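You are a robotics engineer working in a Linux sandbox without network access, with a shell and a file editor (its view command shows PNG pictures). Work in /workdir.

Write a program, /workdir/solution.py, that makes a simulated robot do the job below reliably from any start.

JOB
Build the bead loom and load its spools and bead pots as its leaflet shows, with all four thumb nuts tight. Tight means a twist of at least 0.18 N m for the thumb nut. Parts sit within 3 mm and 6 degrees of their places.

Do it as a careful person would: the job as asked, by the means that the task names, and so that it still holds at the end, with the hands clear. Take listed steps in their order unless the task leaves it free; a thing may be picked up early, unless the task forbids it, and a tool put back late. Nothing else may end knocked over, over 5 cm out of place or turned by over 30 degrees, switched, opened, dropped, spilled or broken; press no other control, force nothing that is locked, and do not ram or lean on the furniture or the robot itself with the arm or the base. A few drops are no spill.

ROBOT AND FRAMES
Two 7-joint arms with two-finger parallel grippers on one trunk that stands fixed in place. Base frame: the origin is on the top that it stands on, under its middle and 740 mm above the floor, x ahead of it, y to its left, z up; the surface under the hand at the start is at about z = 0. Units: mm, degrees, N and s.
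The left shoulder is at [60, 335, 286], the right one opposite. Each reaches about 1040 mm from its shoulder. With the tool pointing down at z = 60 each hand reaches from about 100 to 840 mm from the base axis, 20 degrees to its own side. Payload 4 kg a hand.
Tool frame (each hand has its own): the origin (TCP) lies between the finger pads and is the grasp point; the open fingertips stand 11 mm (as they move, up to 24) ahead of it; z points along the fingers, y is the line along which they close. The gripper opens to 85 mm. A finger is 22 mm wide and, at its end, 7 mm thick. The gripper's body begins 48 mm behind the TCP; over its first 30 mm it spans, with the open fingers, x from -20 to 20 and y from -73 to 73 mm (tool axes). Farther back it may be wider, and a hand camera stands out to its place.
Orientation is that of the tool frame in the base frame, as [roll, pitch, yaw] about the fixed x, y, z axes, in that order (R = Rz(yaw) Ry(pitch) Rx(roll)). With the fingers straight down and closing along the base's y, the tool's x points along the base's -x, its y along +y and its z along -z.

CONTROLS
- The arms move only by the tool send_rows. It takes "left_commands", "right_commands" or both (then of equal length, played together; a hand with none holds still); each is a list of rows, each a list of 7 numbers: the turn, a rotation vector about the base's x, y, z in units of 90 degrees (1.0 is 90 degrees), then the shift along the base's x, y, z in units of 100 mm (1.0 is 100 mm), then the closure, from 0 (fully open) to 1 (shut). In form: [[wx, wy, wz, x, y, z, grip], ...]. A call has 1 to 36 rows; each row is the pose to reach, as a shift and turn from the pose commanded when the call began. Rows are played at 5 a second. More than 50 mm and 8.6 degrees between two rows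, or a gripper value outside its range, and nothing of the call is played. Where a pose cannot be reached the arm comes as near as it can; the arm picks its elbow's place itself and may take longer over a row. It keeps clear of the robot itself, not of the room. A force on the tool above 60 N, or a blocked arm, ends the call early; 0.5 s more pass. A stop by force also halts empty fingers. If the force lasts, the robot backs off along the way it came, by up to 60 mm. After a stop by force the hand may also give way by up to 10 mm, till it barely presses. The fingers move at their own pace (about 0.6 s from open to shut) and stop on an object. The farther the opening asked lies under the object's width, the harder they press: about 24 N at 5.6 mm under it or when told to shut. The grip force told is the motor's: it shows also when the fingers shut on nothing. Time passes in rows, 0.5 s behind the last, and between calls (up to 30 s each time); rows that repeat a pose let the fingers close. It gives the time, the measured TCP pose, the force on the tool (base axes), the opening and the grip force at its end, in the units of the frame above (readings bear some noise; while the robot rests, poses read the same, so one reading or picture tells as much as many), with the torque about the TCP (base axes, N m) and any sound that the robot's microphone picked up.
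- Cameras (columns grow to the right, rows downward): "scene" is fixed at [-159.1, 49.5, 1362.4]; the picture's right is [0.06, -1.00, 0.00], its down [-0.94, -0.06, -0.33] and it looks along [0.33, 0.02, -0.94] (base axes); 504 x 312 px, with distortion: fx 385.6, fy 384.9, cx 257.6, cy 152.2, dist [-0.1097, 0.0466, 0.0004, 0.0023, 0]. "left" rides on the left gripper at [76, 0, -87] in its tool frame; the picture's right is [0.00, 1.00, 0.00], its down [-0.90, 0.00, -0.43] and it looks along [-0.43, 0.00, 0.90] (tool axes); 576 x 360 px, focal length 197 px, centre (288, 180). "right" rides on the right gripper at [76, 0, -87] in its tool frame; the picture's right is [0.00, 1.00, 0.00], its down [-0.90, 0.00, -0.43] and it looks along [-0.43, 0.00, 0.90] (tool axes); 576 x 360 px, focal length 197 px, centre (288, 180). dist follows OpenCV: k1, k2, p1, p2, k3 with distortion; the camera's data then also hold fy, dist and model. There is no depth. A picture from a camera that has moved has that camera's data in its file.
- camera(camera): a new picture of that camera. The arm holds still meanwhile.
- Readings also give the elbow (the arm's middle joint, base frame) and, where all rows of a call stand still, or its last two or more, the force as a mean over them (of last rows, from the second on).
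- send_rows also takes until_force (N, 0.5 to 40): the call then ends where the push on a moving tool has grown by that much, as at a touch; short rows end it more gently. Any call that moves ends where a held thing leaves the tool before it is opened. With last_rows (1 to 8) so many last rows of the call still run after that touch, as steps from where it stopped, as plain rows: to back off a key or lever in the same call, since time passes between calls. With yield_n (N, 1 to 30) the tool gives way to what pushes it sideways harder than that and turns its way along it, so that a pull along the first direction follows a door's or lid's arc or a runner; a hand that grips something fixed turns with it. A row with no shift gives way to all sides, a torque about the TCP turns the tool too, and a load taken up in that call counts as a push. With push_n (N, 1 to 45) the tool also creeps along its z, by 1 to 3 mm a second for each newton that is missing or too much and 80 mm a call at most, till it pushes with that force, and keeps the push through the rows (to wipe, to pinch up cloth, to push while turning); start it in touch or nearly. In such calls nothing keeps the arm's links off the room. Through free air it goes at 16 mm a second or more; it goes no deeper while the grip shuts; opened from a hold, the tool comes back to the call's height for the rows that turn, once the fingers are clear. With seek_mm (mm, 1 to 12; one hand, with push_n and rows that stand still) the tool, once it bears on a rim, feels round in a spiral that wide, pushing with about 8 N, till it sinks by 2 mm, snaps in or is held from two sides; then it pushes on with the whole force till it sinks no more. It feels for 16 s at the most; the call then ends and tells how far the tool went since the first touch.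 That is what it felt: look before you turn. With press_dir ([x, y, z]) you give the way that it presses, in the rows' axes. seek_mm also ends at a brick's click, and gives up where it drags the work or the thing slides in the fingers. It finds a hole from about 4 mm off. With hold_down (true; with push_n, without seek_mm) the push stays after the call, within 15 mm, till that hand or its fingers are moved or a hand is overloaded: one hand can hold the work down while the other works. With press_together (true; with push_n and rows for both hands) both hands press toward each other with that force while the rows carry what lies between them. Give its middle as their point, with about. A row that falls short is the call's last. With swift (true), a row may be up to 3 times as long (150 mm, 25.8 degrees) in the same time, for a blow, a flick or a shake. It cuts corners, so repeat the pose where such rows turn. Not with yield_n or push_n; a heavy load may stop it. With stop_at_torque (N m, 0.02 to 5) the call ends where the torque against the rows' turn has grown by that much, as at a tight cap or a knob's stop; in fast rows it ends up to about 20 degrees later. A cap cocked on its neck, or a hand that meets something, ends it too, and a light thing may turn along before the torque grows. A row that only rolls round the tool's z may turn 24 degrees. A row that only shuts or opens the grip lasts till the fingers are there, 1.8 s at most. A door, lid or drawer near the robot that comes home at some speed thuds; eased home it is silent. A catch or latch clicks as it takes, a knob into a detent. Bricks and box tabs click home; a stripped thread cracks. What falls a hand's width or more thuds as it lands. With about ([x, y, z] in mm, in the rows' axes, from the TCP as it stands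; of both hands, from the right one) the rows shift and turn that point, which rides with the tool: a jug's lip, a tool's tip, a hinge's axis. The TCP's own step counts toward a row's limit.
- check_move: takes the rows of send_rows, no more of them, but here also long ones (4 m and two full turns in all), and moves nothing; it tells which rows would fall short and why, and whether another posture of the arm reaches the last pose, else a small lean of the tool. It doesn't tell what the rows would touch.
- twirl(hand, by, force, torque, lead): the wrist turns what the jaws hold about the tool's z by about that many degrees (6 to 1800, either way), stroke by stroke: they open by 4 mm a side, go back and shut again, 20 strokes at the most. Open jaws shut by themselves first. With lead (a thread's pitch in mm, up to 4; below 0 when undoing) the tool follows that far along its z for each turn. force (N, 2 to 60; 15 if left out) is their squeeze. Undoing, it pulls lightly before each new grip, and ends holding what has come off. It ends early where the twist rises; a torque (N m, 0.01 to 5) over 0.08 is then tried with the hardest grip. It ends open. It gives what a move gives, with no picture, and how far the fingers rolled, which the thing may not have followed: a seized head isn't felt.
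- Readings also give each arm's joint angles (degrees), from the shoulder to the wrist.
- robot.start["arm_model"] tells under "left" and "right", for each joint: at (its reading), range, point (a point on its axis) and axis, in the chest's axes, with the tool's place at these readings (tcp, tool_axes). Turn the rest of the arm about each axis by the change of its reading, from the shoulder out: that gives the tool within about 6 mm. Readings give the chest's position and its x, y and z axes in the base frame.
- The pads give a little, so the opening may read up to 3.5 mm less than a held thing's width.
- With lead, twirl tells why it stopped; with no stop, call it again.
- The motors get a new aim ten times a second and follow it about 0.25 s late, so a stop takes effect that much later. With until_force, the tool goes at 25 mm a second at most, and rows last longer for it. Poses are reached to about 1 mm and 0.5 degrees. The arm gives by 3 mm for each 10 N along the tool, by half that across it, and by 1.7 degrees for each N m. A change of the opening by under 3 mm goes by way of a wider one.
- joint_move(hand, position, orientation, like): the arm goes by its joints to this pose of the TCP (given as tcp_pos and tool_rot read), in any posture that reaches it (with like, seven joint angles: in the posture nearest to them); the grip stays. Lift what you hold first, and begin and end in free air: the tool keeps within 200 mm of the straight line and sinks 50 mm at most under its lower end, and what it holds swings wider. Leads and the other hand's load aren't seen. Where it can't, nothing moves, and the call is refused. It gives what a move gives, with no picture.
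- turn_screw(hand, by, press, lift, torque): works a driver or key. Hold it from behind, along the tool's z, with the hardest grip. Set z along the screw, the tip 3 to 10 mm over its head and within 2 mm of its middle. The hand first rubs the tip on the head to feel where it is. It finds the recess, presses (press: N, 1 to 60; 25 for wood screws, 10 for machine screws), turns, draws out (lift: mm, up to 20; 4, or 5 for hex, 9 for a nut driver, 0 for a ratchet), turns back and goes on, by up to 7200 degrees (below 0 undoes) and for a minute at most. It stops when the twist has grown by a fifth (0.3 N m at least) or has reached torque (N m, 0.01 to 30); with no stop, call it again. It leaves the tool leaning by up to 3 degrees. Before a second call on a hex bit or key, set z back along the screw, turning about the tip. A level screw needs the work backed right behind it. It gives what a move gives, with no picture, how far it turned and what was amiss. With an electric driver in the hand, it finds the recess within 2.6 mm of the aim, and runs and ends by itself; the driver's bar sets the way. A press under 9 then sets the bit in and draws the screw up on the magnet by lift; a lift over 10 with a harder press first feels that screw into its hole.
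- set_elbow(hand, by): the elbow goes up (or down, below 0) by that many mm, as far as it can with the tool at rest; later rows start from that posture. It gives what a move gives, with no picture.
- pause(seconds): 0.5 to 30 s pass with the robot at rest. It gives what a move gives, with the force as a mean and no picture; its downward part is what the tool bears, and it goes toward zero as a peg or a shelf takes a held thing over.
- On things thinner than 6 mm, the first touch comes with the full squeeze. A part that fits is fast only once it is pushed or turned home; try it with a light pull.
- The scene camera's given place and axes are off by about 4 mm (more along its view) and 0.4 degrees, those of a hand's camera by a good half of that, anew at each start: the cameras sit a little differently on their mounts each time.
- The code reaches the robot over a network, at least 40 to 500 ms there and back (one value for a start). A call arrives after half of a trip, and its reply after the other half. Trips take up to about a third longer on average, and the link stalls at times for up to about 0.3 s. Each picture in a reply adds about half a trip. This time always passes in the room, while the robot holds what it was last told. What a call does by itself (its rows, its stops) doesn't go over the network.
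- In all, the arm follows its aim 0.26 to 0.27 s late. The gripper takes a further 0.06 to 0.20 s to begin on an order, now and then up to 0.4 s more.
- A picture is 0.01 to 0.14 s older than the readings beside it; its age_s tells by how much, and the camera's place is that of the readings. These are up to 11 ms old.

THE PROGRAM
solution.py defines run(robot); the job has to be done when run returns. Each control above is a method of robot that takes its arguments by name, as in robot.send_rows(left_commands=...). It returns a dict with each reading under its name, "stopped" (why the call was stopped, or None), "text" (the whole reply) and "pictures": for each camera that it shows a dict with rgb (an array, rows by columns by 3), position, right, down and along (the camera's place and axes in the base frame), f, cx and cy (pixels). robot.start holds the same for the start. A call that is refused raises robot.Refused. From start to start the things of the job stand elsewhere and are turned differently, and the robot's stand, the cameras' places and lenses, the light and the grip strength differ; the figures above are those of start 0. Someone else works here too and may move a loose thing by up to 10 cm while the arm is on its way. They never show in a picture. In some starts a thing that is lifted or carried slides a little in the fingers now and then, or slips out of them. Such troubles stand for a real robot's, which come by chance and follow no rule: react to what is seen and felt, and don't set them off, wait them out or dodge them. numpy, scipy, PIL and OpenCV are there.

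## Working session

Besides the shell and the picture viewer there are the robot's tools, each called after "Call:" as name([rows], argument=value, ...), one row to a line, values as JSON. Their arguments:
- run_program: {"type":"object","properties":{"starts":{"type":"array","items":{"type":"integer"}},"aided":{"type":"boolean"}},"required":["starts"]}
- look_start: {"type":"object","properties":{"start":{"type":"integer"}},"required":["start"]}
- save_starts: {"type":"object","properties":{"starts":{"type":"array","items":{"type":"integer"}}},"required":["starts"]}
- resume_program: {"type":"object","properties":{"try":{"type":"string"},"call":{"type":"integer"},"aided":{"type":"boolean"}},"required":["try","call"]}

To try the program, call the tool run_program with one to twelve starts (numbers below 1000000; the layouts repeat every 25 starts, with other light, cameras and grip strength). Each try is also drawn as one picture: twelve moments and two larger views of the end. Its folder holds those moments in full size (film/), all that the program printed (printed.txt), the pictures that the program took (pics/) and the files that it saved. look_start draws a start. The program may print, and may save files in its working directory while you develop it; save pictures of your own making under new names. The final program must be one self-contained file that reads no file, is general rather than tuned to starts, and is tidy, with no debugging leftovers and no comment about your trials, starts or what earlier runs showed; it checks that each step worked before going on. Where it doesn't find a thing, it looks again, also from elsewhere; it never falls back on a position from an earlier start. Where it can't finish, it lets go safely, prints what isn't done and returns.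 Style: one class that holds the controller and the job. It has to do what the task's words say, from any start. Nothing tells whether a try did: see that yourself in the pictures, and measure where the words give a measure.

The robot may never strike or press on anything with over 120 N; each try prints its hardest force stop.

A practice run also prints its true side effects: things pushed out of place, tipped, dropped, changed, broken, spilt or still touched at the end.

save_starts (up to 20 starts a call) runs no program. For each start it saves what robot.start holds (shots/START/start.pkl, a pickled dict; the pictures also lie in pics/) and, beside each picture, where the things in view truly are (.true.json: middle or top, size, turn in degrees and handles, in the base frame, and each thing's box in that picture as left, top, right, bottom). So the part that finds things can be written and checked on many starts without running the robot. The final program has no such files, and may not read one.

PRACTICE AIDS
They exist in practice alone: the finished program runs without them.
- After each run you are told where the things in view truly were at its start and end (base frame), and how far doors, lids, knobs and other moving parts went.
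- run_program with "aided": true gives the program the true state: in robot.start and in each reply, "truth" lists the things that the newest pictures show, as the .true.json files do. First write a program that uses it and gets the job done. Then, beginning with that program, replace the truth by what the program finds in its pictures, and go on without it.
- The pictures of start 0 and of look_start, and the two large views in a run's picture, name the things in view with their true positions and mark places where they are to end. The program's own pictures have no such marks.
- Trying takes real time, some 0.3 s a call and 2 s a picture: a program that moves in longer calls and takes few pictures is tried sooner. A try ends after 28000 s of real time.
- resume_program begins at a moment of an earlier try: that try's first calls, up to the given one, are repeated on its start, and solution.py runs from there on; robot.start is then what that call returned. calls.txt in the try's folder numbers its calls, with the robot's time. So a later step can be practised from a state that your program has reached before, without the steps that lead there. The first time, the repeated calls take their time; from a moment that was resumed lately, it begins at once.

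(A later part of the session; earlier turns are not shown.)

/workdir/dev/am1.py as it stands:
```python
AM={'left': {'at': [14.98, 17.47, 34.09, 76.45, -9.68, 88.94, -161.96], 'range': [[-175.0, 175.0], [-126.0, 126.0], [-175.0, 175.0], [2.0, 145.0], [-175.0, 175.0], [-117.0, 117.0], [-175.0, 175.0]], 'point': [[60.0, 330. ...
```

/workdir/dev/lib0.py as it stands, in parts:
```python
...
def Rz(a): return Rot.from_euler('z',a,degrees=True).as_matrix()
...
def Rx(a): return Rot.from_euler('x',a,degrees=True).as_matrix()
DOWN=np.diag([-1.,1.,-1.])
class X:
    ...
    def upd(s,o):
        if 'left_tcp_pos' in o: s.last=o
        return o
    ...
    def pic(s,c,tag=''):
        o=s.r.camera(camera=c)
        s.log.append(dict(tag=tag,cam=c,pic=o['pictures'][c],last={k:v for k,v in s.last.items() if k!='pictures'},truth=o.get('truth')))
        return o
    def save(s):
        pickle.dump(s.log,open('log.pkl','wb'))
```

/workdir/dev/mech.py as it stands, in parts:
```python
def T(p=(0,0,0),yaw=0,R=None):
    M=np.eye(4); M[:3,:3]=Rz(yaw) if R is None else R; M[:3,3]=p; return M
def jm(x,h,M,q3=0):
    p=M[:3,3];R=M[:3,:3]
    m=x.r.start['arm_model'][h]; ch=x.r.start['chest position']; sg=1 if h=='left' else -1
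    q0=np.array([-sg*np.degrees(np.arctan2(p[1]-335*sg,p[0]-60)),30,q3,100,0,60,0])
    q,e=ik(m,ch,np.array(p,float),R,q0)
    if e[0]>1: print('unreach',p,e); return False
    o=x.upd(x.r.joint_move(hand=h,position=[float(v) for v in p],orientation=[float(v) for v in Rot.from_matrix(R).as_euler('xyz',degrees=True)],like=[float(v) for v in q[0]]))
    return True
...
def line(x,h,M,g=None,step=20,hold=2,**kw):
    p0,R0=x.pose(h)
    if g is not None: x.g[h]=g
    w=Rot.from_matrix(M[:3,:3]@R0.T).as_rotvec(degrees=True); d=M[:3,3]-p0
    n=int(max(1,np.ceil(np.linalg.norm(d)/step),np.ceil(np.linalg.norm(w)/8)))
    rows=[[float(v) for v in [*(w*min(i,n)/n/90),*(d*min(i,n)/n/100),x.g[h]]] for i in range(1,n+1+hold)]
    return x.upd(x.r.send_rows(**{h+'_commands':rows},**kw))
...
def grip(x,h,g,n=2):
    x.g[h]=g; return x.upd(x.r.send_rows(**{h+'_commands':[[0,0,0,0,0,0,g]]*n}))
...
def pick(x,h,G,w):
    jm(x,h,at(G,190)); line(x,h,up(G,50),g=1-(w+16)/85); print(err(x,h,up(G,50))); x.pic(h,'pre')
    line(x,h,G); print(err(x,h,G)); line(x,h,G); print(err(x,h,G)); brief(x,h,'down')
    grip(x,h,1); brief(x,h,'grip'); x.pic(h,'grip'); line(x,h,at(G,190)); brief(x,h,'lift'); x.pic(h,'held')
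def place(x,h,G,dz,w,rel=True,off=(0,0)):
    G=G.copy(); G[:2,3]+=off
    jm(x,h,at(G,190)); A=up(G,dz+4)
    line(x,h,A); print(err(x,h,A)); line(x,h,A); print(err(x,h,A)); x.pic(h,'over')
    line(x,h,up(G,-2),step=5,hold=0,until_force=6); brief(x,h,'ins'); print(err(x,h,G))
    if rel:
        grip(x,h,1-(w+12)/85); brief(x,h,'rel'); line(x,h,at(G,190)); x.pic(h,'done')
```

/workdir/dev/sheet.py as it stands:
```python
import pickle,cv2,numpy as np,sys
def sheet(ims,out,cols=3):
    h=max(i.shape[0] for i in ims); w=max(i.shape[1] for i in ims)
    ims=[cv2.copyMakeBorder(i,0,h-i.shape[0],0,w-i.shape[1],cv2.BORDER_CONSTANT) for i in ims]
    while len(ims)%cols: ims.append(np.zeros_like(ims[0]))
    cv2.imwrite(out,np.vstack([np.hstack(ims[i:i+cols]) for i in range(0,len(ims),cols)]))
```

```bash
cd /workdir; cut -c1-200 runs/011_start1/printed.txt; cd dev; python3 - <<'EOF'
import pickle,cv2,numpy as np
from sheet import sheet
L=pickle.load(open('../runs/011_start1/log.pkl','rb'))
print([e['tag'] for e in L])
sheet([cv2.resize(np.ascontiguousarray(e['pic']['rgb'][::-1,::-1,::-1][70:270,200:376]),None,fx=2,fy=2,interpolation=cv2.INTER_CUBIC) for e in L],'../v/a.png',5)
EOF
```

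```text
(array([-0.1,  1.3,  0.2]), array([-0.  ,  0.14,  0.1 ]))
(array([-0.3, -0.3,  0.1]), array([-0.  ,  0.14,  0.1 ]))
(array([ 0.3, -0.5, -0.8]), array([ 0.  ,  0.14, -0.4 ]))
down 168.1 [485.3, 222.5, 37.2] [-179.9, -0.1, 134.6] F [-1.3, -0.7, -0.6] [0.01, 0.0, -0.01] gap 43.8 0.1 q3 1.3 -147.1 []
grip 169.5 [485.4, 222.5, 37.4] [-179.9, 0.0, 134.6] F [-0.6, 0.3, 0.3] [0.0, -0.01, -0.01] gap 28.0 21.6 q3 1.3 -147.1 []
lift 172.7 [486.2, 221.7, 190.3] [180.0, 0.1, 135.1] F [0.1, 0.9, -0.7] [0.0, -0.01, 0.01] gap 28.0 22.1 q3 3.7 -147.4 []
(array([ 0.6,  0.3, -0.9]), array([-0.4,  0.2, -0.2]))
(array([-0.8, -0.1,  0.1]), array([-0. , -0.1, -0.2]))
ins 181.7 [333.5, 165.1, 42.9] [-179.9, 0.2, 90.2] F [-2.4, -2.2, -0.4] [-0.06, 0.03, -0.02] gap 28.0 21.9 q3 0.0 -120.2 []
(array([ 0.5,  0.1, -1.1]), array([-0.2,  0.1,  0.2]))
rel 183.1 [334.2, 165.6, 42.6] [179.8, -0.2, 90.2] F [-0.9, -0.2, 0.5] [0.01, 0.0, 0.01] gap 40.0 0.0 q3 0.8 -120.8 []
(array([-0.7,  0.8, -0.9]), array([-0. , -0.4, -0.3]))
(array([ 0.4, -1.4, -0.4]), array([ 0. , -0.3,  0.2]))
(array([ 0.3, -0.2,  1. ]), array([ 0. ,  0.4, -0.3]))
down 194.4 [473.3, 120.8, 40.5] [-179.6, 0.0, 89.7] F [0.5, -1.4, -0.3] [0.02, -0.03, -0.04] gap 32.0 0.0 q3 1.7 -114.4 []
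grip 196.0 [473.2, 120.9, 40.4] [-179.6, 0.0, 89.7] F [0.9, -0.3, -0.4] [-0.03, 0.01, 0.02] gap 15.8 21.6 q3 1.7 -114.4 []
lift 199.1 [473.8, 120.7, 190.8] [180.0, 0.1, 90.2] F [0.0, 0.9, 0.1] [0.0, 0.0, 0.0] gap 0.1 17.3 q3 2.0 -115.7 ['stopped in row 10 (left hand): the held thing left the tool; the commanded pose is no
(array([-0.3, -1.9, -0.9]), array([ 0.1,  0.2, -0.1]))
(array([-0.4, -0.6,  0.4]), array([ 0.1,  0.1, -0.1]))
ins 207.6 [409.3, 234.9, 42.0] [179.7, 0.1, 89.9] F [0.7, 1.0, 4.4] [0.04, -0.02, 0.02] gap 0.1 11.9 q3 1.4 -102.9 []
(array([ 0.3,  1.9, -0.5]), array([-0.1, -0.3, -0.1]))
rel 209.6 [409.1, 235.0, 42.0] [179.8, 0.1, 89.9] F [-0.7, 0.2, 0.9] [0.01, -0.04, -0.04] gap 28.1 0.2 q3 1.4 -102.8 []
(array([-1.2,  0.5,  0.4]), array([-0.21,  0.21,  0.3 ]))
(array([ 0. ,  1. , -1.1]), array([-0.  , -0.42, -0.2 ]))
(array([ 0.6, -0.7,  0.6]), array([-0.14,  0.28,  0.3 ]))
down 222.3 [467.6, 163.3, 40.6] [-179.7, -0.1, 135.3] F [0.0, 0.3, 0.0] [0.01, 0.01, 0.04] gap 42.6 0.1 q3 1.8 -155.0 []
grip 223.7 [467.6, 163.3, 40.5] [-179.7, -0.1, 135.3] F [0.4, 0.4, 0.1] [-0.04, 0.02, 0.0] gap 26.7 21.6 q3 1.8 -155.0 []
lift 226.9 [466.5, 163.5, 190.4] [179.7, 0.0, 134.7] F [0.7, -0.7, -0.2] [-0.03, -0.02, 0.02] gap 26.7 21.8 q3 1.6 -156.5 []
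(array([-0.3,  0.2,  0.2]), array([-0.1, -0. ,  0.1]))
(array([-0.2,  0.1,  0.3]), array([-0.1, -0. ,  0.1]))
ins 237.4 [410.5, 233.3, 61.3] [-179.7, -0.2, 90.1] F [-0.3, 0.0, 0.0] [0.01, -0.01, -0.02] gap 26.7 22.3 q3 1.1 -104.3 []
(array([ 1.5,  0.3, -3.7]), array([0.2, 0.3, 0.1]))
rel 238.8 [410.8, 233.0, 61.8] [-179.7, -0.2, 89.7] F [-0.3, -0.2, -1.1] [0.0, -0.01, -0.02] gap 38.6 0.1 q3 1.1 -104.1 []
['pre', 'grip', 'held', 'over', 'done', 'pre', 'grip', 'held', 'over', 'done', 'pre', 'grip', 'held', 'over', 'done']
```

View /workdir/v/a.png

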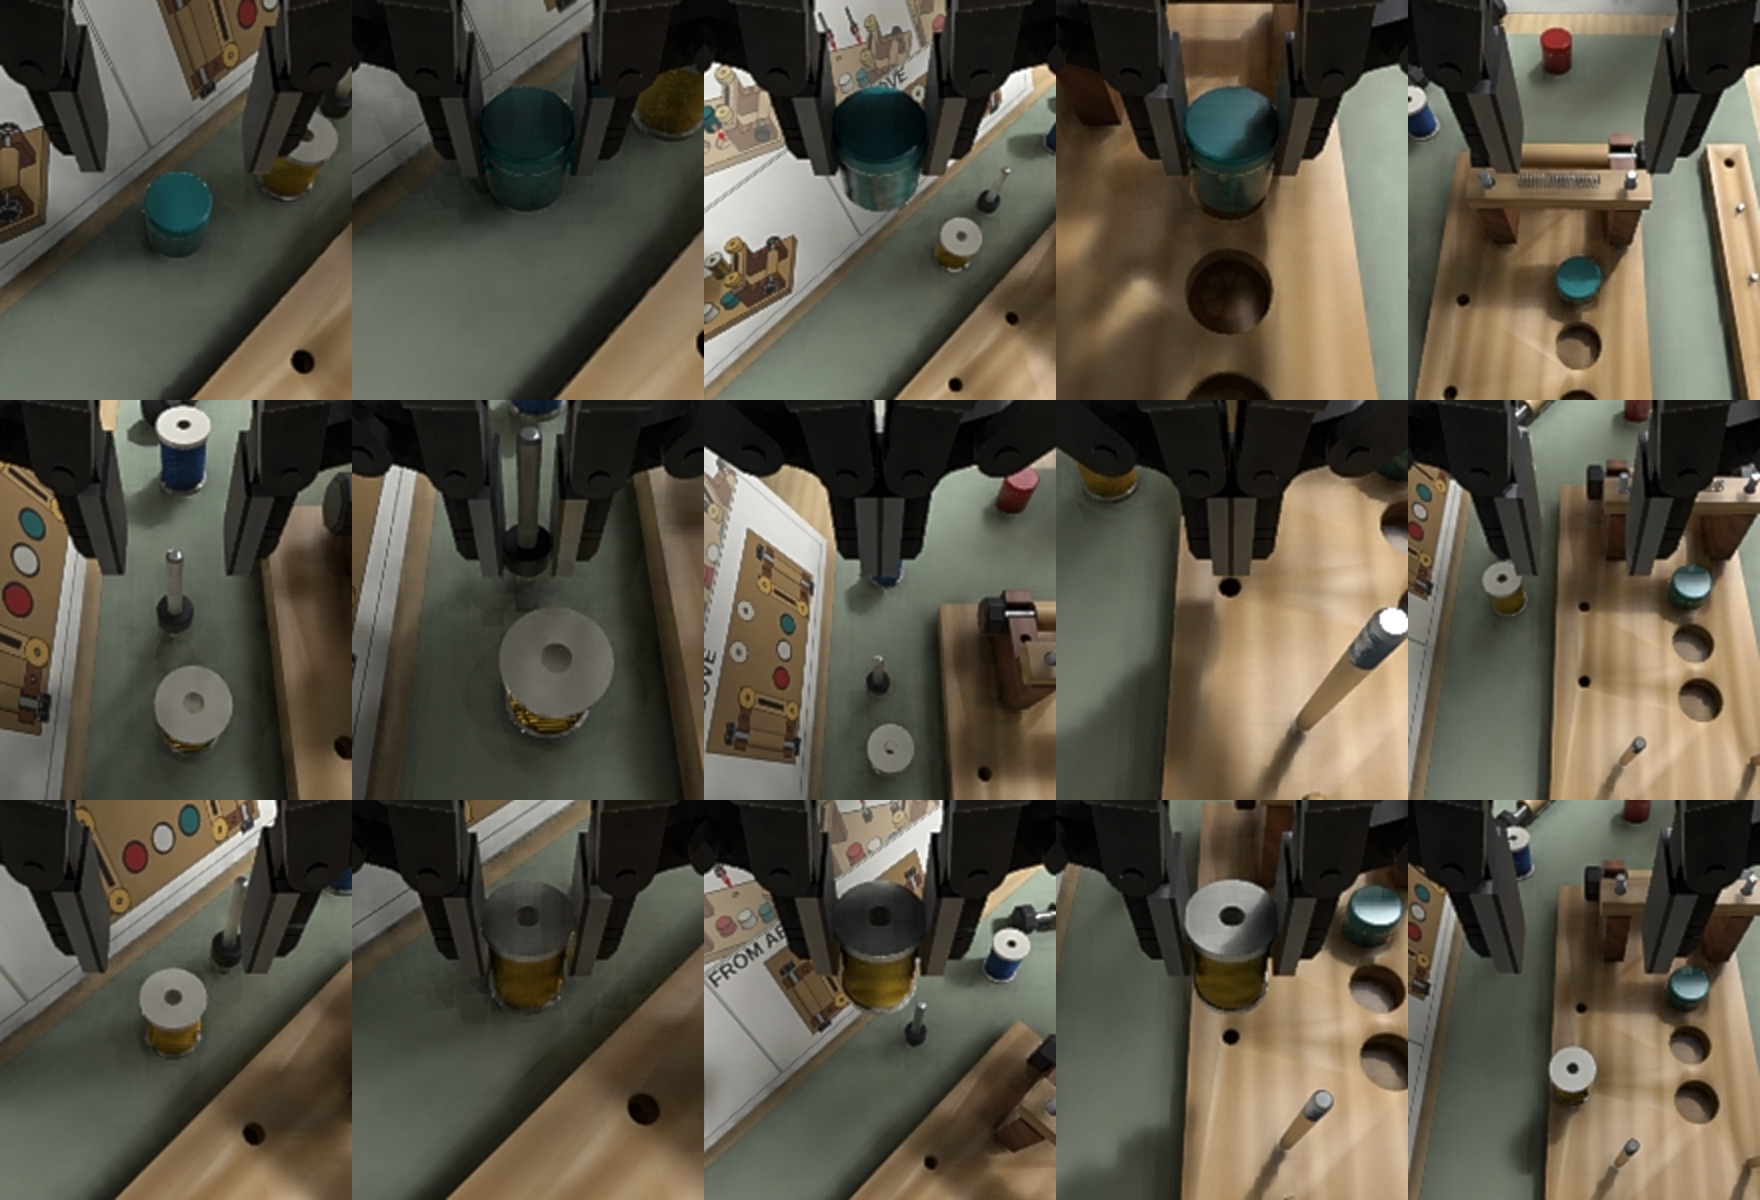

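```bash
cd /workdir; sed -n '71,92p' runs/011_start1/calls.txt | tr '\n' ';'; cat > dev/e6.py <<'EOF'
def run(robot):
    x=X(robot); h='left'; B=T([359,205,0],-90); D=T(R=DOWN)
    robot.start['arm_model']=AM
    g=T([0,0,56])@D
    pick(x,h,T([473,121,0],-90)@g,6); place(x,h,B@T([-28,50,3],0)@g,16,6)
    g=T([0,0,40])@D
    pick(x,h,T([467,164,0],-45)@g,27); place(x,h,B@T([-28,50,25],0)@g,42,27)
    x.save()
EOF
cat dev/lib0.py dev/kin0.py dev/mech.py dev/am1.py dev/e6.py > solution.py
```

```text
71 162.1 s joint_move;72 164.5 s send_rows;73 164.8 s camera;74 166.7 s send_rows;75 168.1 s send_rows;76 169.5 s send_rows;77 169.8 s camera;78 172.7 s send_rows;79 173.0 s camera;80 175.5 s joint_move;81 178.1 s send_rows;82 179.5 s send_rows;83 179.8 s camera;84 181.7 s send_rows;85 183.1 s send_rows;86 185.9 s send_rows;87 186.2 s camera;88 188.4 s joint_move;89 190.8 s send_rows;90 191.1 s camera;91 193.0 s send_rows;92 194.4 s send_rows;
```

Call:
resume_program(try="006_start1", call=70)

```text
start 1: the program ran to its end; ended at 215 s after 34 calls; force stops 0; side effects: none; picture: runs/012_start1/film.png
truly, at the start (base frame, mm): loom base middle [359.0, 205.0, 47.0], turned -90.0 degrees; loom cheek middle [212.0, 472.0, 26.0], turned 0.0 degrees; loom cheek middle [73.0, 149.0, 26.0], turned -2.0 degrees; loom cheek middle [186.0, -46.0, 26.0], turned -76.0 degrees; loom cheek middle [263.0, -13.0, 26.0], turned 27.0 degrees; warp roller middle [332.0, 385.0, 12.0], turned -84.0 degrees; comb bar middle [361.0, 468.0, 10.0], turned 38.0 degrees; spool pin middle [264.0, 307.0, 31.0], turned 76.0 degrees; warp roller middle [451.0, -69.0, 12.0], turned -33.0 degrees; comb bar middle [109.0, 23.0, 10.0], turned -25.0 degrees; spool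 pin middle [473.0, 121.0, 31.0], turned 56.0 degrees; blue thread spool middle [468.0, 24.0, 18.0], turned 75.0 degrees; yellow thread spool middle [467.0, 164.0, 18.0], turned -171.0 degrees; red bead pot middle [356.0, -53.0, 16.0], turned -178.0 degrees; white bead pot middle [473.0, 462.0, 16.0], turned -42.0 degrees; teal bead pot middle [485.0, 223.0, 16.0], turned 9.0 degrees
truly, at the end (base frame, mm): loom base middle [359.0, 205.0, 47.0], turned -90.0 degrees; loom cheek middle [212.0, 472.0, 26.0], turned 0.0 degrees; loom cheek middle [73.0, 149.0, 26.0], turned -2.0 degrees; loom cheek middle [304.0, 102.0, 44.0], turned -90.0 degrees; loom cheek middle [385.0, 102.0, 44.0], turned -90.0 degrees; warp roller middle [344.0, 83.0, 44.0], turned -90.0 degrees; comb bar middle [345.0, 127.0, 80.0], turned -89.0 degrees; spool pin middle [264.0, 307.0, 31.0], turned 76.0 degrees; warp roller middle [451.0, -69.0, 12.0], turned -33.0 degrees; comb bar middle [109.0, 23.0, 10.0], turned -25.0 degrees; spool pin middle [409.0, 233.0, 36.0], turned 55.0 degrees; blue thread spool middle [468.0, 24.0, 18.0], turned 75.0 degrees; yellow thread spool middle [410.0, 233.0, 46.0], turned 144.0 degrees; red bead pot middle [356.0, -53.0, 16.0], turned -178.0 degrees; white bead pot middle [473.0, 462.0, 16.0], turned -42.0 degrees; teal bead pot middle [485.0, 223.0, 16.0], turned 9.0 degrees
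(array([0. , 0. , 0.7]), array([ 0.1,  0.1, -0.3]))
(array([-0.8,  0.7, -0.6]), array([-0.2, -0.2,  0.3]))
(array([ 0.4,  0. , -0.3]), array([ 0.1,  0.2, -0.2]))
down 167.6 [473.4, 121.0, 55.7] [-179.8, -0.1, 89.8] F [-0.1, 0.4, 1.0] [-0.02, -0.01, 0.01] gap 21.8 0.1 q3 1.4 -115.3 []
grip 169.2 [473.4, 121.0, 55.7] [-179.8, -0.1, 89.8] F [0.7, 0.5, -0.4] [0.01, -0.02, 0.0] gap 6.0 20.5 q3 1.4 -115.3 []
lift 172.2 [474.8, 118.8, 189.6] [-179.8, -0.1, 89.8] F [0.1, 0.9, -0.7] [0.0, -0.01, 0.01] gap 6.0 20.6 q3 2.7 -115.3 []
(array([-0.7, -0.2, -0.4]), array([ 0. ,  0.2, -0.3]))
(array([ 0.5, -0.5, -0.5]), array([-0. ,  0.2,  0.2]))
ins 180.7 [409.4, 233.9, 60.7] [179.9, -0.3, 89.7] F [-0.6, -0.1, -0.3] [-0.02, -0.02, -0.03] gap 6.0 20.4 q3 1.4 -104.3 ["stopped in row 5 (left hand): the force on the tool changed by as much as was asked; the commanded pose now lies on the row's line, as far along as th"]
(array([0.4, 0.9, 1.7]), array([ 0.3, -0.1, -0.3]))
rel 182.1 [409.4, 233.9, 60.7] [179.9, -0.3, 89.7] F [0.3, 0.4, -1.0] [-0.04, -0.01, 0.02] gap 18.0 0.1 q3 1.4 -104.3 []
(array([-0.4,  0.4, -0.6]), array([ 0., -0., -0.]))
(array([-0.4, -0.5,  0.2]), array([ 0., -0., -0.]))
(array([0.6, 0.2, 0.2]), array([-0.07, -0.07,  0.  ]))
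down 194.4 [467.6, 164.2, 40.2] [180.0, 0.1, 135.0] F [0.1, -0.3, -0.3] [-0.02, -0.01, 0.01] gap 42.6 0.0 q3 2.1 -154.8 []
grip 196.1 [467.5, 164.2, 40.1] [180.0, 0.0, 135.0] F [-0.4, 0.5, -0.7] [0.0, -0.01, -0.03] gap 26.4 21.8 q3 2.1 -154.8 []
lift 199.3 [467.7, 162.9, 190.8] [180.0, 0.1, 135.0] F [0.2, 0.2, 0.4] [-0.01, -0.01, 0.0] gap 26.4 21.2 q3 2.5 -155.9 []
(array([ 0.3, -0.9,  0.2]), array([ 0.3,  0.1, -0.3]))
(array([-0.5, -0.3,  0.2]), array([ 0. , -0.3,  0.2]))
ins 210.0 [409.9, 233.9, 68.0] [-180.0, 0.4, 89.7] F [-0.5, 0.5, 0.3] [-0.04, 0.01, -0.03] gap 26.4 22.3 q3 0.5 -103.4 ["stopped in row 10 (left hand): the force on the tool changed by as much as was asked; the commanded pose now lies on the row's line, as far along as t"]
(array([0.9, 0.9, 3. ]), array([-0.4,  0. , -0.3]))
rel 211.4 [409.9, 233.9, 68.0] [-180.0, 0.4, 89.7] F [0.6, 0.2, -0.1] [0.01, -0.01, -0.02] gap 39.6 0.0 q3 0.5 -103.4 []
```

```bash
cd /workdir; cut -c1-200 runs/012_start1/printed.txt; cd dev; python3 - <<'EOF'
import pickle,cv2,numpy as np
from sheet import sheet
L=pickle.load(open('../runs/012_start1/log.pkl','rb'))
sheet([cv2.resize(np.ascontiguousarray(e['pic']['rgb'][::-1,::-1,::-1][70:270,200:376]),None,fx=2,fy=2,interpolation=cv2.INTER_CUBIC) for e in L],'../v/a.png',5)
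EOF
```

```text
(array([0. , 0. , 0.7]), array([ 0.1,  0.1, -0.3]))
(array([-0.8,  0.7, -0.6]), array([-0.2, -0.2,  0.3]))
(array([ 0.4,  0. , -0.3]), array([ 0.1,  0.2, -0.2]))
down 167.6 [473.4, 121.0, 55.7] [-179.8, -0.1, 89.8] F [-0.1, 0.4, 1.0] [-0.02, -0.01, 0.01] gap 21.8 0.1 q3 1.4 -115.3 []
grip 169.2 [473.4, 121.0, 55.7] [-179.8, -0.1, 89.8] F [0.7, 0.5, -0.4] [0.01, -0.02, 0.0] gap 6.0 20.5 q3 1.4 -115.3 []
lift 172.2 [474.8, 118.8, 189.6] [-179.8, -0.1, 89.8] F [0.1, 0.9, -0.7] [0.0, -0.01, 0.01] gap 6.0 20.6 q3 2.7 -115.3 []
(array([-0.7, -0.2, -0.4]), array([ 0. ,  0.2, -0.3]))
(array([ 0.5, -0.5, -0.5]), array([-0. ,  0.2,  0.2]))
ins 180.7 [409.4, 233.9, 60.7] [179.9, -0.3, 89.7] F [-0.6, -0.1, -0.3] [-0.02, -0.02, -0.03] gap 6.0 20.4 q3 1.4 -104.3 ["stopped in row 5 (left hand): the force on the tool changed by as much as was
(array([0.4, 0.9, 1.7]), array([ 0.3, -0.1, -0.3]))
rel 182.1 [409.4, 233.9, 60.7] [179.9, -0.3, 89.7] F [0.3, 0.4, -1.0] [-0.04, -0.01, 0.02] gap 18.0 0.1 q3 1.4 -104.3 []
(array([-0.4,  0.4, -0.6]), array([ 0., -0., -0.]))
(array([-0.4, -0.5,  0.2]), array([ 0., -0., -0.]))
(array([0.6, 0.2, 0.2]), array([-0.07, -0.07,  0.  ]))
down 194.4 [467.6, 164.2, 40.2] [180.0, 0.1, 135.0] F [0.1, -0.3, -0.3] [-0.02, -0.01, 0.01] gap 42.6 0.0 q3 2.1 -154.8 []
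grip 196.1 [467.5, 164.2, 40.1] [180.0, 0.0, 135.0] F [-0.4, 0.5, -0.7] [0.0, -0.01, -0.03] gap 26.4 21.8 q3 2.1 -154.8 []
lift 199.3 [467.7, 162.9, 190.8] [180.0, 0.1, 135.0] F [0.2, 0.2, 0.4] [-0.01, -0.01, 0.0] gap 26.4 21.2 q3 2.5 -155.9 []
(array([ 0.3, -0.9,  0.2]), array([ 0.3,  0.1, -0.3]))
(array([-0.5, -0.3,  0.2]), array([ 0. , -0.3,  0.2]))
ins 210.0 [409.9, 233.9, 68.0] [-180.0, 0.4, 89.7] F [-0.5, 0.5, 0.3] [-0.04, 0.01, -0.03] gap 26.4 22.3 q3 0.5 -103.4 ["stopped in row 10 (left hand): the force on the tool changed by as much as was 
(array([0.9, 0.9, 3. ]), array([-0.4,  0. , -0.3]))
rel 211.4 [409.9, 233.9, 68.0] [-180.0, 0.4, 89.7] F [0.6, 0.2, -0.1] [0.01, -0.01, -0.02] gap 39.6 0.0 q3 0.5 -103.4 []
```

View /workdir/v/a.png

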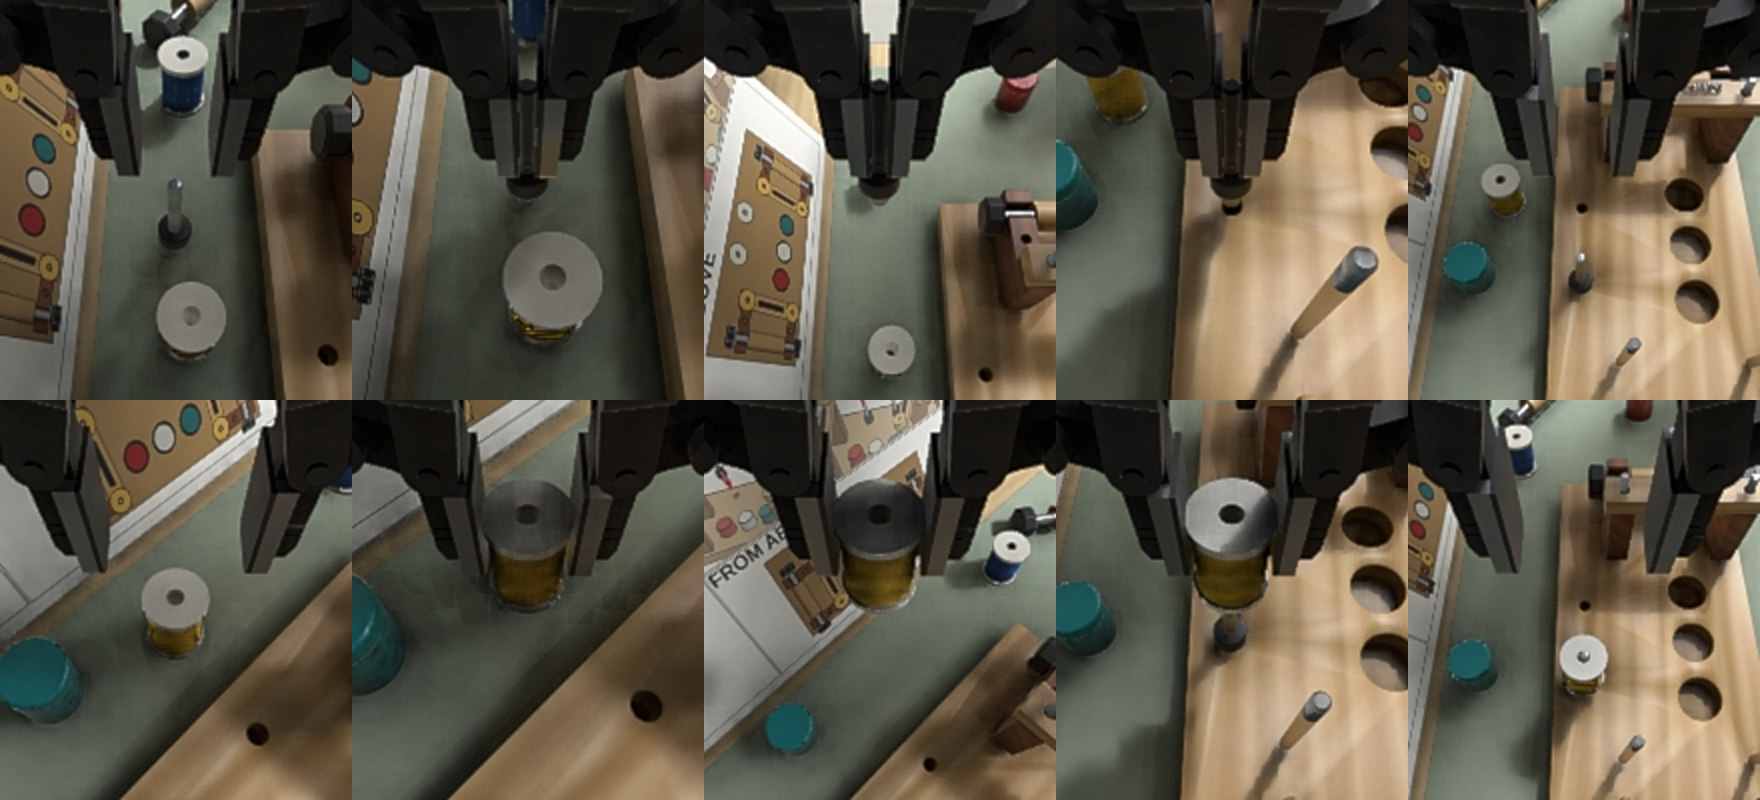

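```bash
cd /workdir; cat > dev/e7.py <<'EOF'
def jm2(x,h,M):
    try:
        x.upd(x.r.joint_move(hand=h,position=[float(v) for v in M[:3,3]],orientation=[float(v) for v in Rot.from_matrix(M[:3,:3]).as_euler('xyz',degrees=True)]))
    except x.r.Refused as e: print('refused',e)
def camto(eye,target,upv):
    N=np.eye(4); N[:3,:3]=np.array([[0,1,0],[-0.9027,0,-0.4303],[-0.4303,0,0.9027]]).T; N[:3,3]=[75.7,0,-87]
    z=np.array(target,float)-eye; z/=np.linalg.norm(z); r=np.cross(-np.array(upv,float),z); r/=np.linalg.norm(r); d=np.cross(z,r)
    C=T(eye,R=np.array([r,d,z]).T); return C@np.linalg.inv(N)
def run(robot):
    x=X(robot); D=T(R=DOWN)
    jm(x,'left',T([430,230,300])@D)
    jm2(x,'right',camto(np.array([430,-90,400.]),[430,230,380],[0,0,1]))
    for yaw,g in ((0,0),(-90,0),(-90,0.55),(-90,1),(-180,1)):
        jm(x,'left',T([430,230,300],yaw)@D); grip(x,'left',g); x.pic('right',f'{yaw},{g}')
    jm(x,'left',T([430,300,400],0)@D)
    jm2(x,'right',camto(np.array([330,-100,250.]),[0,0,100],[0,0,1])); x.pic('right','mast')
    jm2(x,'right',camto(np.array([330,100,250.]),[0,100,100],[0,0,1])); x.pic('right','mast')
    x.pic('scene','s')
    x.save()
EOF
cat dev/lib0.py dev/kin0.py dev/mech.py dev/e7.py > solution.py
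```

```text
(no output)
```

Call:
run_program(starts=[1], aided=true)

```text
start 1: the program ran to its end; ended at 67 s after 23 calls; force stops 0; side effects: none; picture: runs/013_start1/film.png
truly, at the start (base frame, mm): loom base middle [359.0, 205.0, 47.0], turned -90.0 degrees; loom cheek middle [212.0, 472.0, 26.0], turned 0.0 degrees; loom cheek middle [73.0, 149.0, 26.0], turned -2.0 degrees; loom cheek middle [186.0, -46.0, 26.0], turned -76.0 degrees; loom cheek middle [263.0, -13.0, 26.0], turned 27.0 degrees; warp roller middle [332.0, 385.0, 12.0], turned -84.0 degrees; comb bar middle [361.0, 468.0, 10.0], turned 38.0 degrees; spool pin middle [264.0, 307.0, 31.0], turned 76.0 degrees; warp roller middle [451.0, -69.0, 12.0], turned -33.0 degrees; comb bar middle [109.0, 23.0, 10.0], turned -25.0 degrees; spool pin middle [473.0, 121.0, 31.0], turned 56.0 degrees; blue thread spool middle [468.0, 24.0, 18.0], turned 75.0 degrees; yellow thread spool middle [467.0, 164.0, 18.0], turned -171.0 degrees; red bead pot middle [356.0, -53.0, 16.0], turned -178.0 degrees; white bead pot middle [473.0, 462.0, 16.0], turned -42.0 degrees; teal bead pot middle [485.0, 223.0, 16.0], turned 9.0 degrees
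truly, at the end (base frame, mm): loom base middle [359.0, 205.0, 47.0], turned -90.0 degrees; loom cheek middle [212.0, 472.0, 26.0], turned 0.0 degrees; loom cheek middle [73.0, 149.0, 26.0], turned -2.0 degrees; loom cheek middle [186.0, -46.0, 26.0], turned -76.0 degrees; loom cheek middle [263.0, -13.0, 26.0], turned 27.0 degrees; warp roller middle [332.0, 385.0, 12.0], turned -84.0 degrees; comb bar middle [361.0, 468.0, 10.0], turned 38.0 degrees; spool pin middle [264.0, 307.0, 31.0], turned 76.0 degrees; warp roller middle [451.0, -69.0, 12.0], turned -33.0 degrees; comb bar middle [109.0, 23.0, 10.0], turned -25.0 degrees; spool pin middle [473.0, 121.0, 31.0], turned 56.0 degrees; blue thread spool middle [468.0, 24.0, 18.0], turned 75.0 degrees; yellow thread spool middle [467.0, 164.0, 18.0], turned -171.0 degrees; red bead pot middle [356.0, -53.0, 16.0], turned -178.0 degrees; white bead pot middle [473.0, 462.0, 16.0], turned -42.0 degrees; teal bead pot middle [485.0, 223.0, 16.0], turned 9.0 degrees
refused it found no way there; nothing moved
```

```bash
cd /workdir; cut -c1-200 runs/013_start1/printed.txt; cd dev; python3 - <<'EOF'
import pickle,cv2,numpy as np
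from sheet import sheet
L=pickle.load(open('../runs/013_start1/log.pkl','rb'))
sheet([np.ascontiguousarray(e['pic']['rgb'][:,:,::-1]) for e in L],'../v/a.png',3)
for e in L: print(e['tag'],e['last']['right_tcp_pos'],e['last']['right_tool_rot'],e['pic']['position'])
print(L[-2]['truth'])
EOF
```

```text
refused it found no way there; nothing moved
0,0 [376.2, -7.0, 275.3] [-180.0, 0.0, -180.0] [300.3  -6.9 362. ]
-90,0 [376.2, -7.0, 275.3] [-180.0, 0.0, -180.0] [300.3  -6.9 362. ]
-90,0.55 [376.2, -7.0, 275.3] [-180.0, 0.0, -180.0] [300.3  -6.9 361.9]
-90,1 [376.2, -7.0, 275.3] [-180.0, 0.0, -180.0] [300.3  -6.9 362. ]
-180,1 [376.2, -7.0, 275.3] [-180.0, 0.0, -180.0] [300.3  -6.9 362. ]
mast [244.4, -74.3, 177.5] [-1.4, -88.2, -15.4] [330.  -99.8 250.1]
mast [241.0, 100.2, 175.8] [5.9, -88.9, -5.6] [329.5 100.1 249.4]
s [241.0, 100.2, 175.8] [5.9, -88.9, -5.6] [-112.  -392.8  742.7]
[{'name': 'loom base', 'centre': [359.0, 205.0, 47.0], 'size': [290.0, 140.0, 94.0], 'yaw': -90.0, 'tilt': 0, 'foot_top_z': [0.0, 94.0]}, {'name': 'loom cheek', 'centre': [212.0, 472.0, 26.0], 'size': [71.0, 16.0, 52.0], 'yaw': 0.0, 'tilt': 0, 'foot_top_z': [0.0, 52.0]}, {'name': 'loom cheek', 'centre': [73.0, 149.0, 26.0], 'size': [71.0, 16.0, 52.0], 'yaw': -2.0, 'tilt': 0, 'foot_top_z': [0.0, 52.0]}, {'name': 'loom cheek', 'centre': [186.0, -46.0, 26.0], 'size': [71.0, 16.0, 52.0], 'yaw': -76.0, 'tilt': 0, 'foot_top_z': [0.0, 52.0]}, {'name': 'loom cheek', 'centre': [263.0, -13.0, 26.0], 'size': [71.0, 16.0, 52.0], 'yaw': 27.0, 'tilt': 0, 'foot_top_z': [0.0, 52.0]}, {'name': 'warp roller', 'centre': [332.0, 385.0, 12.0], 'size': [24.0, 126.0, 24.0], 'yaw': -84.0, 'tilt': 0, 'foot_top_z': [0.0, 24.0]}, {'name': 'comb bar', 'centre': [361.0, 468.0, 10.0], 'size': [20.0, 104.0, 19.0], 'yaw':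 38.0, 'tilt': 0, 'foot_top_z': [0.0, 19.0]}, {'name': 'spool pin', 'centre': [264.0, 307.0, 31.0], 'size': [16.0, 16.0, 62.0], 'yaw': 76.0, 'tilt': 0, 'foot_top_z': [0.0, 62.0]}, {'name': 'warp roller', 'centre': [451.0, -69.0, 12.0], 'size': [24.0, 126.0, 24.0], 'yaw': -33.0, 'tilt': 0, 'foot_top_z': [0.0, 24.0]}, {'name': 'comb bar', 'centre': [109.0, 23.0, 10.0], 'size': [20.0, 104.0, 19.0], 'yaw': -25.0, 'tilt': 0, 'foot_top_z': [0.0, 19.0]}, {'name': 'spool pin', 'centre': [473.0, 121.0, 31.0], 'size': [16.0, 16.0, 62.0], 'yaw': 56.0, 'tilt': 0, 'foot_top_z': [0.0, 62.0]}, {'name': 'blue thread spool', 'centre': [468.0, 24.0, 18.0], 'size': [27.0, 27.0, 36.0], 'yaw': 75.0, 'tilt': 0, 'foot_top_z': [0.0, 36.0]}, {'name': 'yellow thread spool', 'centre': [467.0, 164.0, 18.0], 'size': [27.0, 27.0, 36.0], 'yaw': -171.0, 'tilt': 0, 'foot_top_z': [0.0, 36.0]}, {'name': 'red bead pot', 'centre': [356.0, -53.0, 16.0], 'size': [28.0, 28.0, 31.0], 'yaw': -178.0, 'tilt': 0, 'foot_top_z': [0.0, 31.0]}, {'name': 'white bead pot', 'centre': [473.0, 462.0, 16.0], 'size': [28.0, 28.0, 31.0], 'yaw': -42.0, 'tilt': 0, 'foot_top_z': [0.0, 31.0]}, {'name': 'teal bead pot', 'centre': [485.0, 223.0, 16.0], 'size': [28.0, 28.0, 31.0], 'yaw': 9.0, 'tilt': 0, 'foot_top_z': [0.0, 31.0]}]
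```

View /workdir/v/a.png

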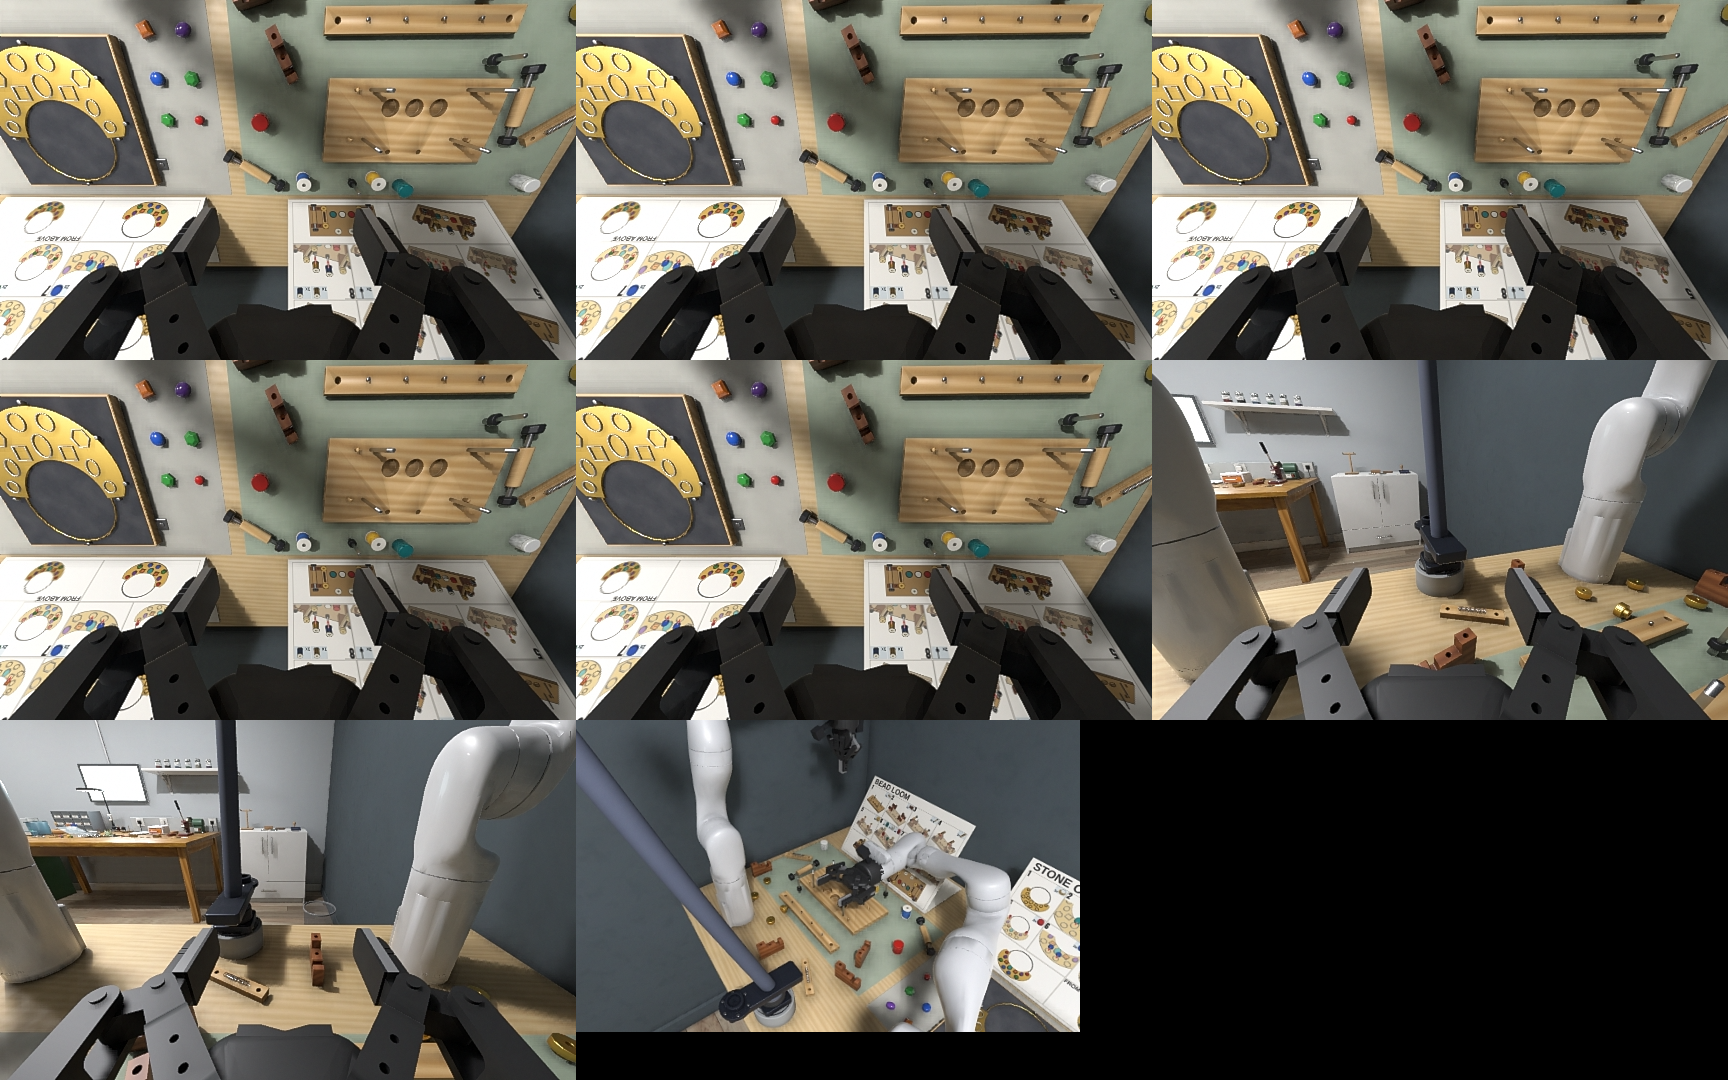

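```bash
cd /workdir; python3 - <<'EOF'
s=open('dev/e7.py').read()
s=s[:s.index('def run')]+'''def run(robot):
    x=X(robot); D=T(R=DOWN)
    jm(x,'left',T([430,230,300])@D)
    jm2(x,'right',T([430,-150,350],R=Rx(60)@Rz(90)@DOWN))
    jm2(x,'right',camto(np.array([430,-50,380.]),[430,230,380],[0,0,-1]))
    for yaw,g in ((0,0),(-90,0),(-90,0.55),(-90,1),(-180,1),(-180,0.55)):
        jm(x,'left',T([430,230,330],yaw)@D); grip(x,'left',g); x.pic('right',f'{yaw},{g}')
    x.save()
'''
open('dev/e7.py','w').write(s)
EOF
cat dev/lib0.py dev/kin0.py dev/mech.py dev/e7.py > solution.py
```

```text
(no output)
```

Call:
run_program(starts=[1], aided=true)

```text
start 1: the program ran to its end; ended at 65 s after 21 calls; force stops 0; side effects: none; picture: runs/014_start1/film.png
truly, at the start (base frame, mm): loom base middle [359.0, 205.0, 47.0], turned -90.0 degrees; loom cheek middle [212.0, 472.0, 26.0], turned 0.0 degrees; loom cheek middle [73.0, 149.0, 26.0], turned -2.0 degrees; loom cheek middle [186.0, -46.0, 26.0], turned -76.0 degrees; loom cheek middle [263.0, -13.0, 26.0], turned 27.0 degrees; warp roller middle [332.0, 385.0, 12.0], turned -84.0 degrees; comb bar middle [361.0, 468.0, 10.0], turned 38.0 degrees; spool pin middle [264.0, 307.0, 31.0], turned 76.0 degrees; warp roller middle [451.0, -69.0, 12.0], turned -33.0 degrees; comb bar middle [109.0, 23.0, 10.0], turned -25.0 degrees; spool pin middle [473.0, 121.0, 31.0], turned 56.0 degrees; blue thread spool middle [468.0, 24.0, 18.0], turned 75.0 degrees; yellow thread spool middle [467.0, 164.0, 18.0], turned -171.0 degrees; red bead pot middle [356.0, -53.0, 16.0], turned -178.0 degrees; white bead pot middle [473.0, 462.0, 16.0], turned -42.0 degrees; teal bead pot middle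 [485.0, 223.0, 16.0], turned 9.0 degrees
truly, at the end (base frame, mm): loom base middle [359.0, 205.0, 47.0], turned -90.0 degrees; loom cheek middle [212.0, 472.0, 26.0], turned 0.0 degrees; loom cheek middle [73.0, 149.0, 26.0], turned -2.0 degrees; loom cheek middle [186.0, -46.0, 26.0], turned -76.0 degrees; loom cheek middle [263.0, -13.0, 26.0], turned 27.0 degrees; warp roller middle [332.0, 385.0, 12.0], turned -84.0 degrees; comb bar middle [361.0, 468.0, 10.0], turned 38.0 degrees; spool pin middle [264.0, 307.0, 31.0], turned 76.0 degrees; warp roller middle [451.0, -69.0, 12.0], turned -33.0 degrees; comb bar middle [109.0, 23.0, 10.0], turned -25.0 degrees; spool pin middle [473.0, 121.0, 31.0], turned 56.0 degrees; blue thread spool middle [468.0, 24.0, 18.0], turned 75.0 degrees; yellow thread spool middle [467.0, 164.0, 18.0], turned -171.0 degrees; red bead pot middle [356.0, -53.0, 16.0], turned -178.0 degrees; white bead pot middle [473.0, 462.0, 16.0], turned -42.0 degrees; teal bead pot middle [485.0, 223.0, 16.0], turned 9.0 degrees
```

```bash
cd /workdir; cut -c1-200 runs/014_start1/printed.txt; cd dev; python3 - <<'EOF'
import pickle,cv2,numpy as np
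from sheet import sheet
L=pickle.load(open('../runs/014_start1/log.pkl','rb'))
ims=[]
for e in L:
    p=e['pic']; t=np.array(e['last']['left_tcp_pos'])
    a=np.arange(-130,130,0.5); b=np.arange(260,-40,-0.5)
    A,B=np.meshgrid(a,b); P=t+np.stack([A,0*A,B],-1)-p['position']
    z=P@p['along']; u=196.6*(P@p['right'])/z+287.5; v=196.6*(P@p['down'])/z+179.5
    im=cv2.remap(np.ascontiguousarray(p['rgb'][:,:,::-1]),u.astype('f4'),v.astype('f4'),cv2.INTER_CUBIC); im=(255*(im/255.)**0.55).astype('u1')
    for k in range(-120,130,20): cv2.line(im,((k+130)*2,0),((k+130)*2,600),(0,255,0) if k==0 else (0,110,0),1); cv2.putText(im,str(k),((k+130)*2,590),0,0.35,(0,255,255))
    for k in range(-20,260,20): cv2.line(im,(0,(260-k)*2),(520,(260-k)*2),(0,255,0) if k==0 else (0,110,0),1); cv2.putText(im,str(k),(0,(260-k)*2),0,0.35,(0,255,255))
    ims.append(im)
sheet(ims,'../v/a.png',3)
EOF
```

```text
(no output)
```

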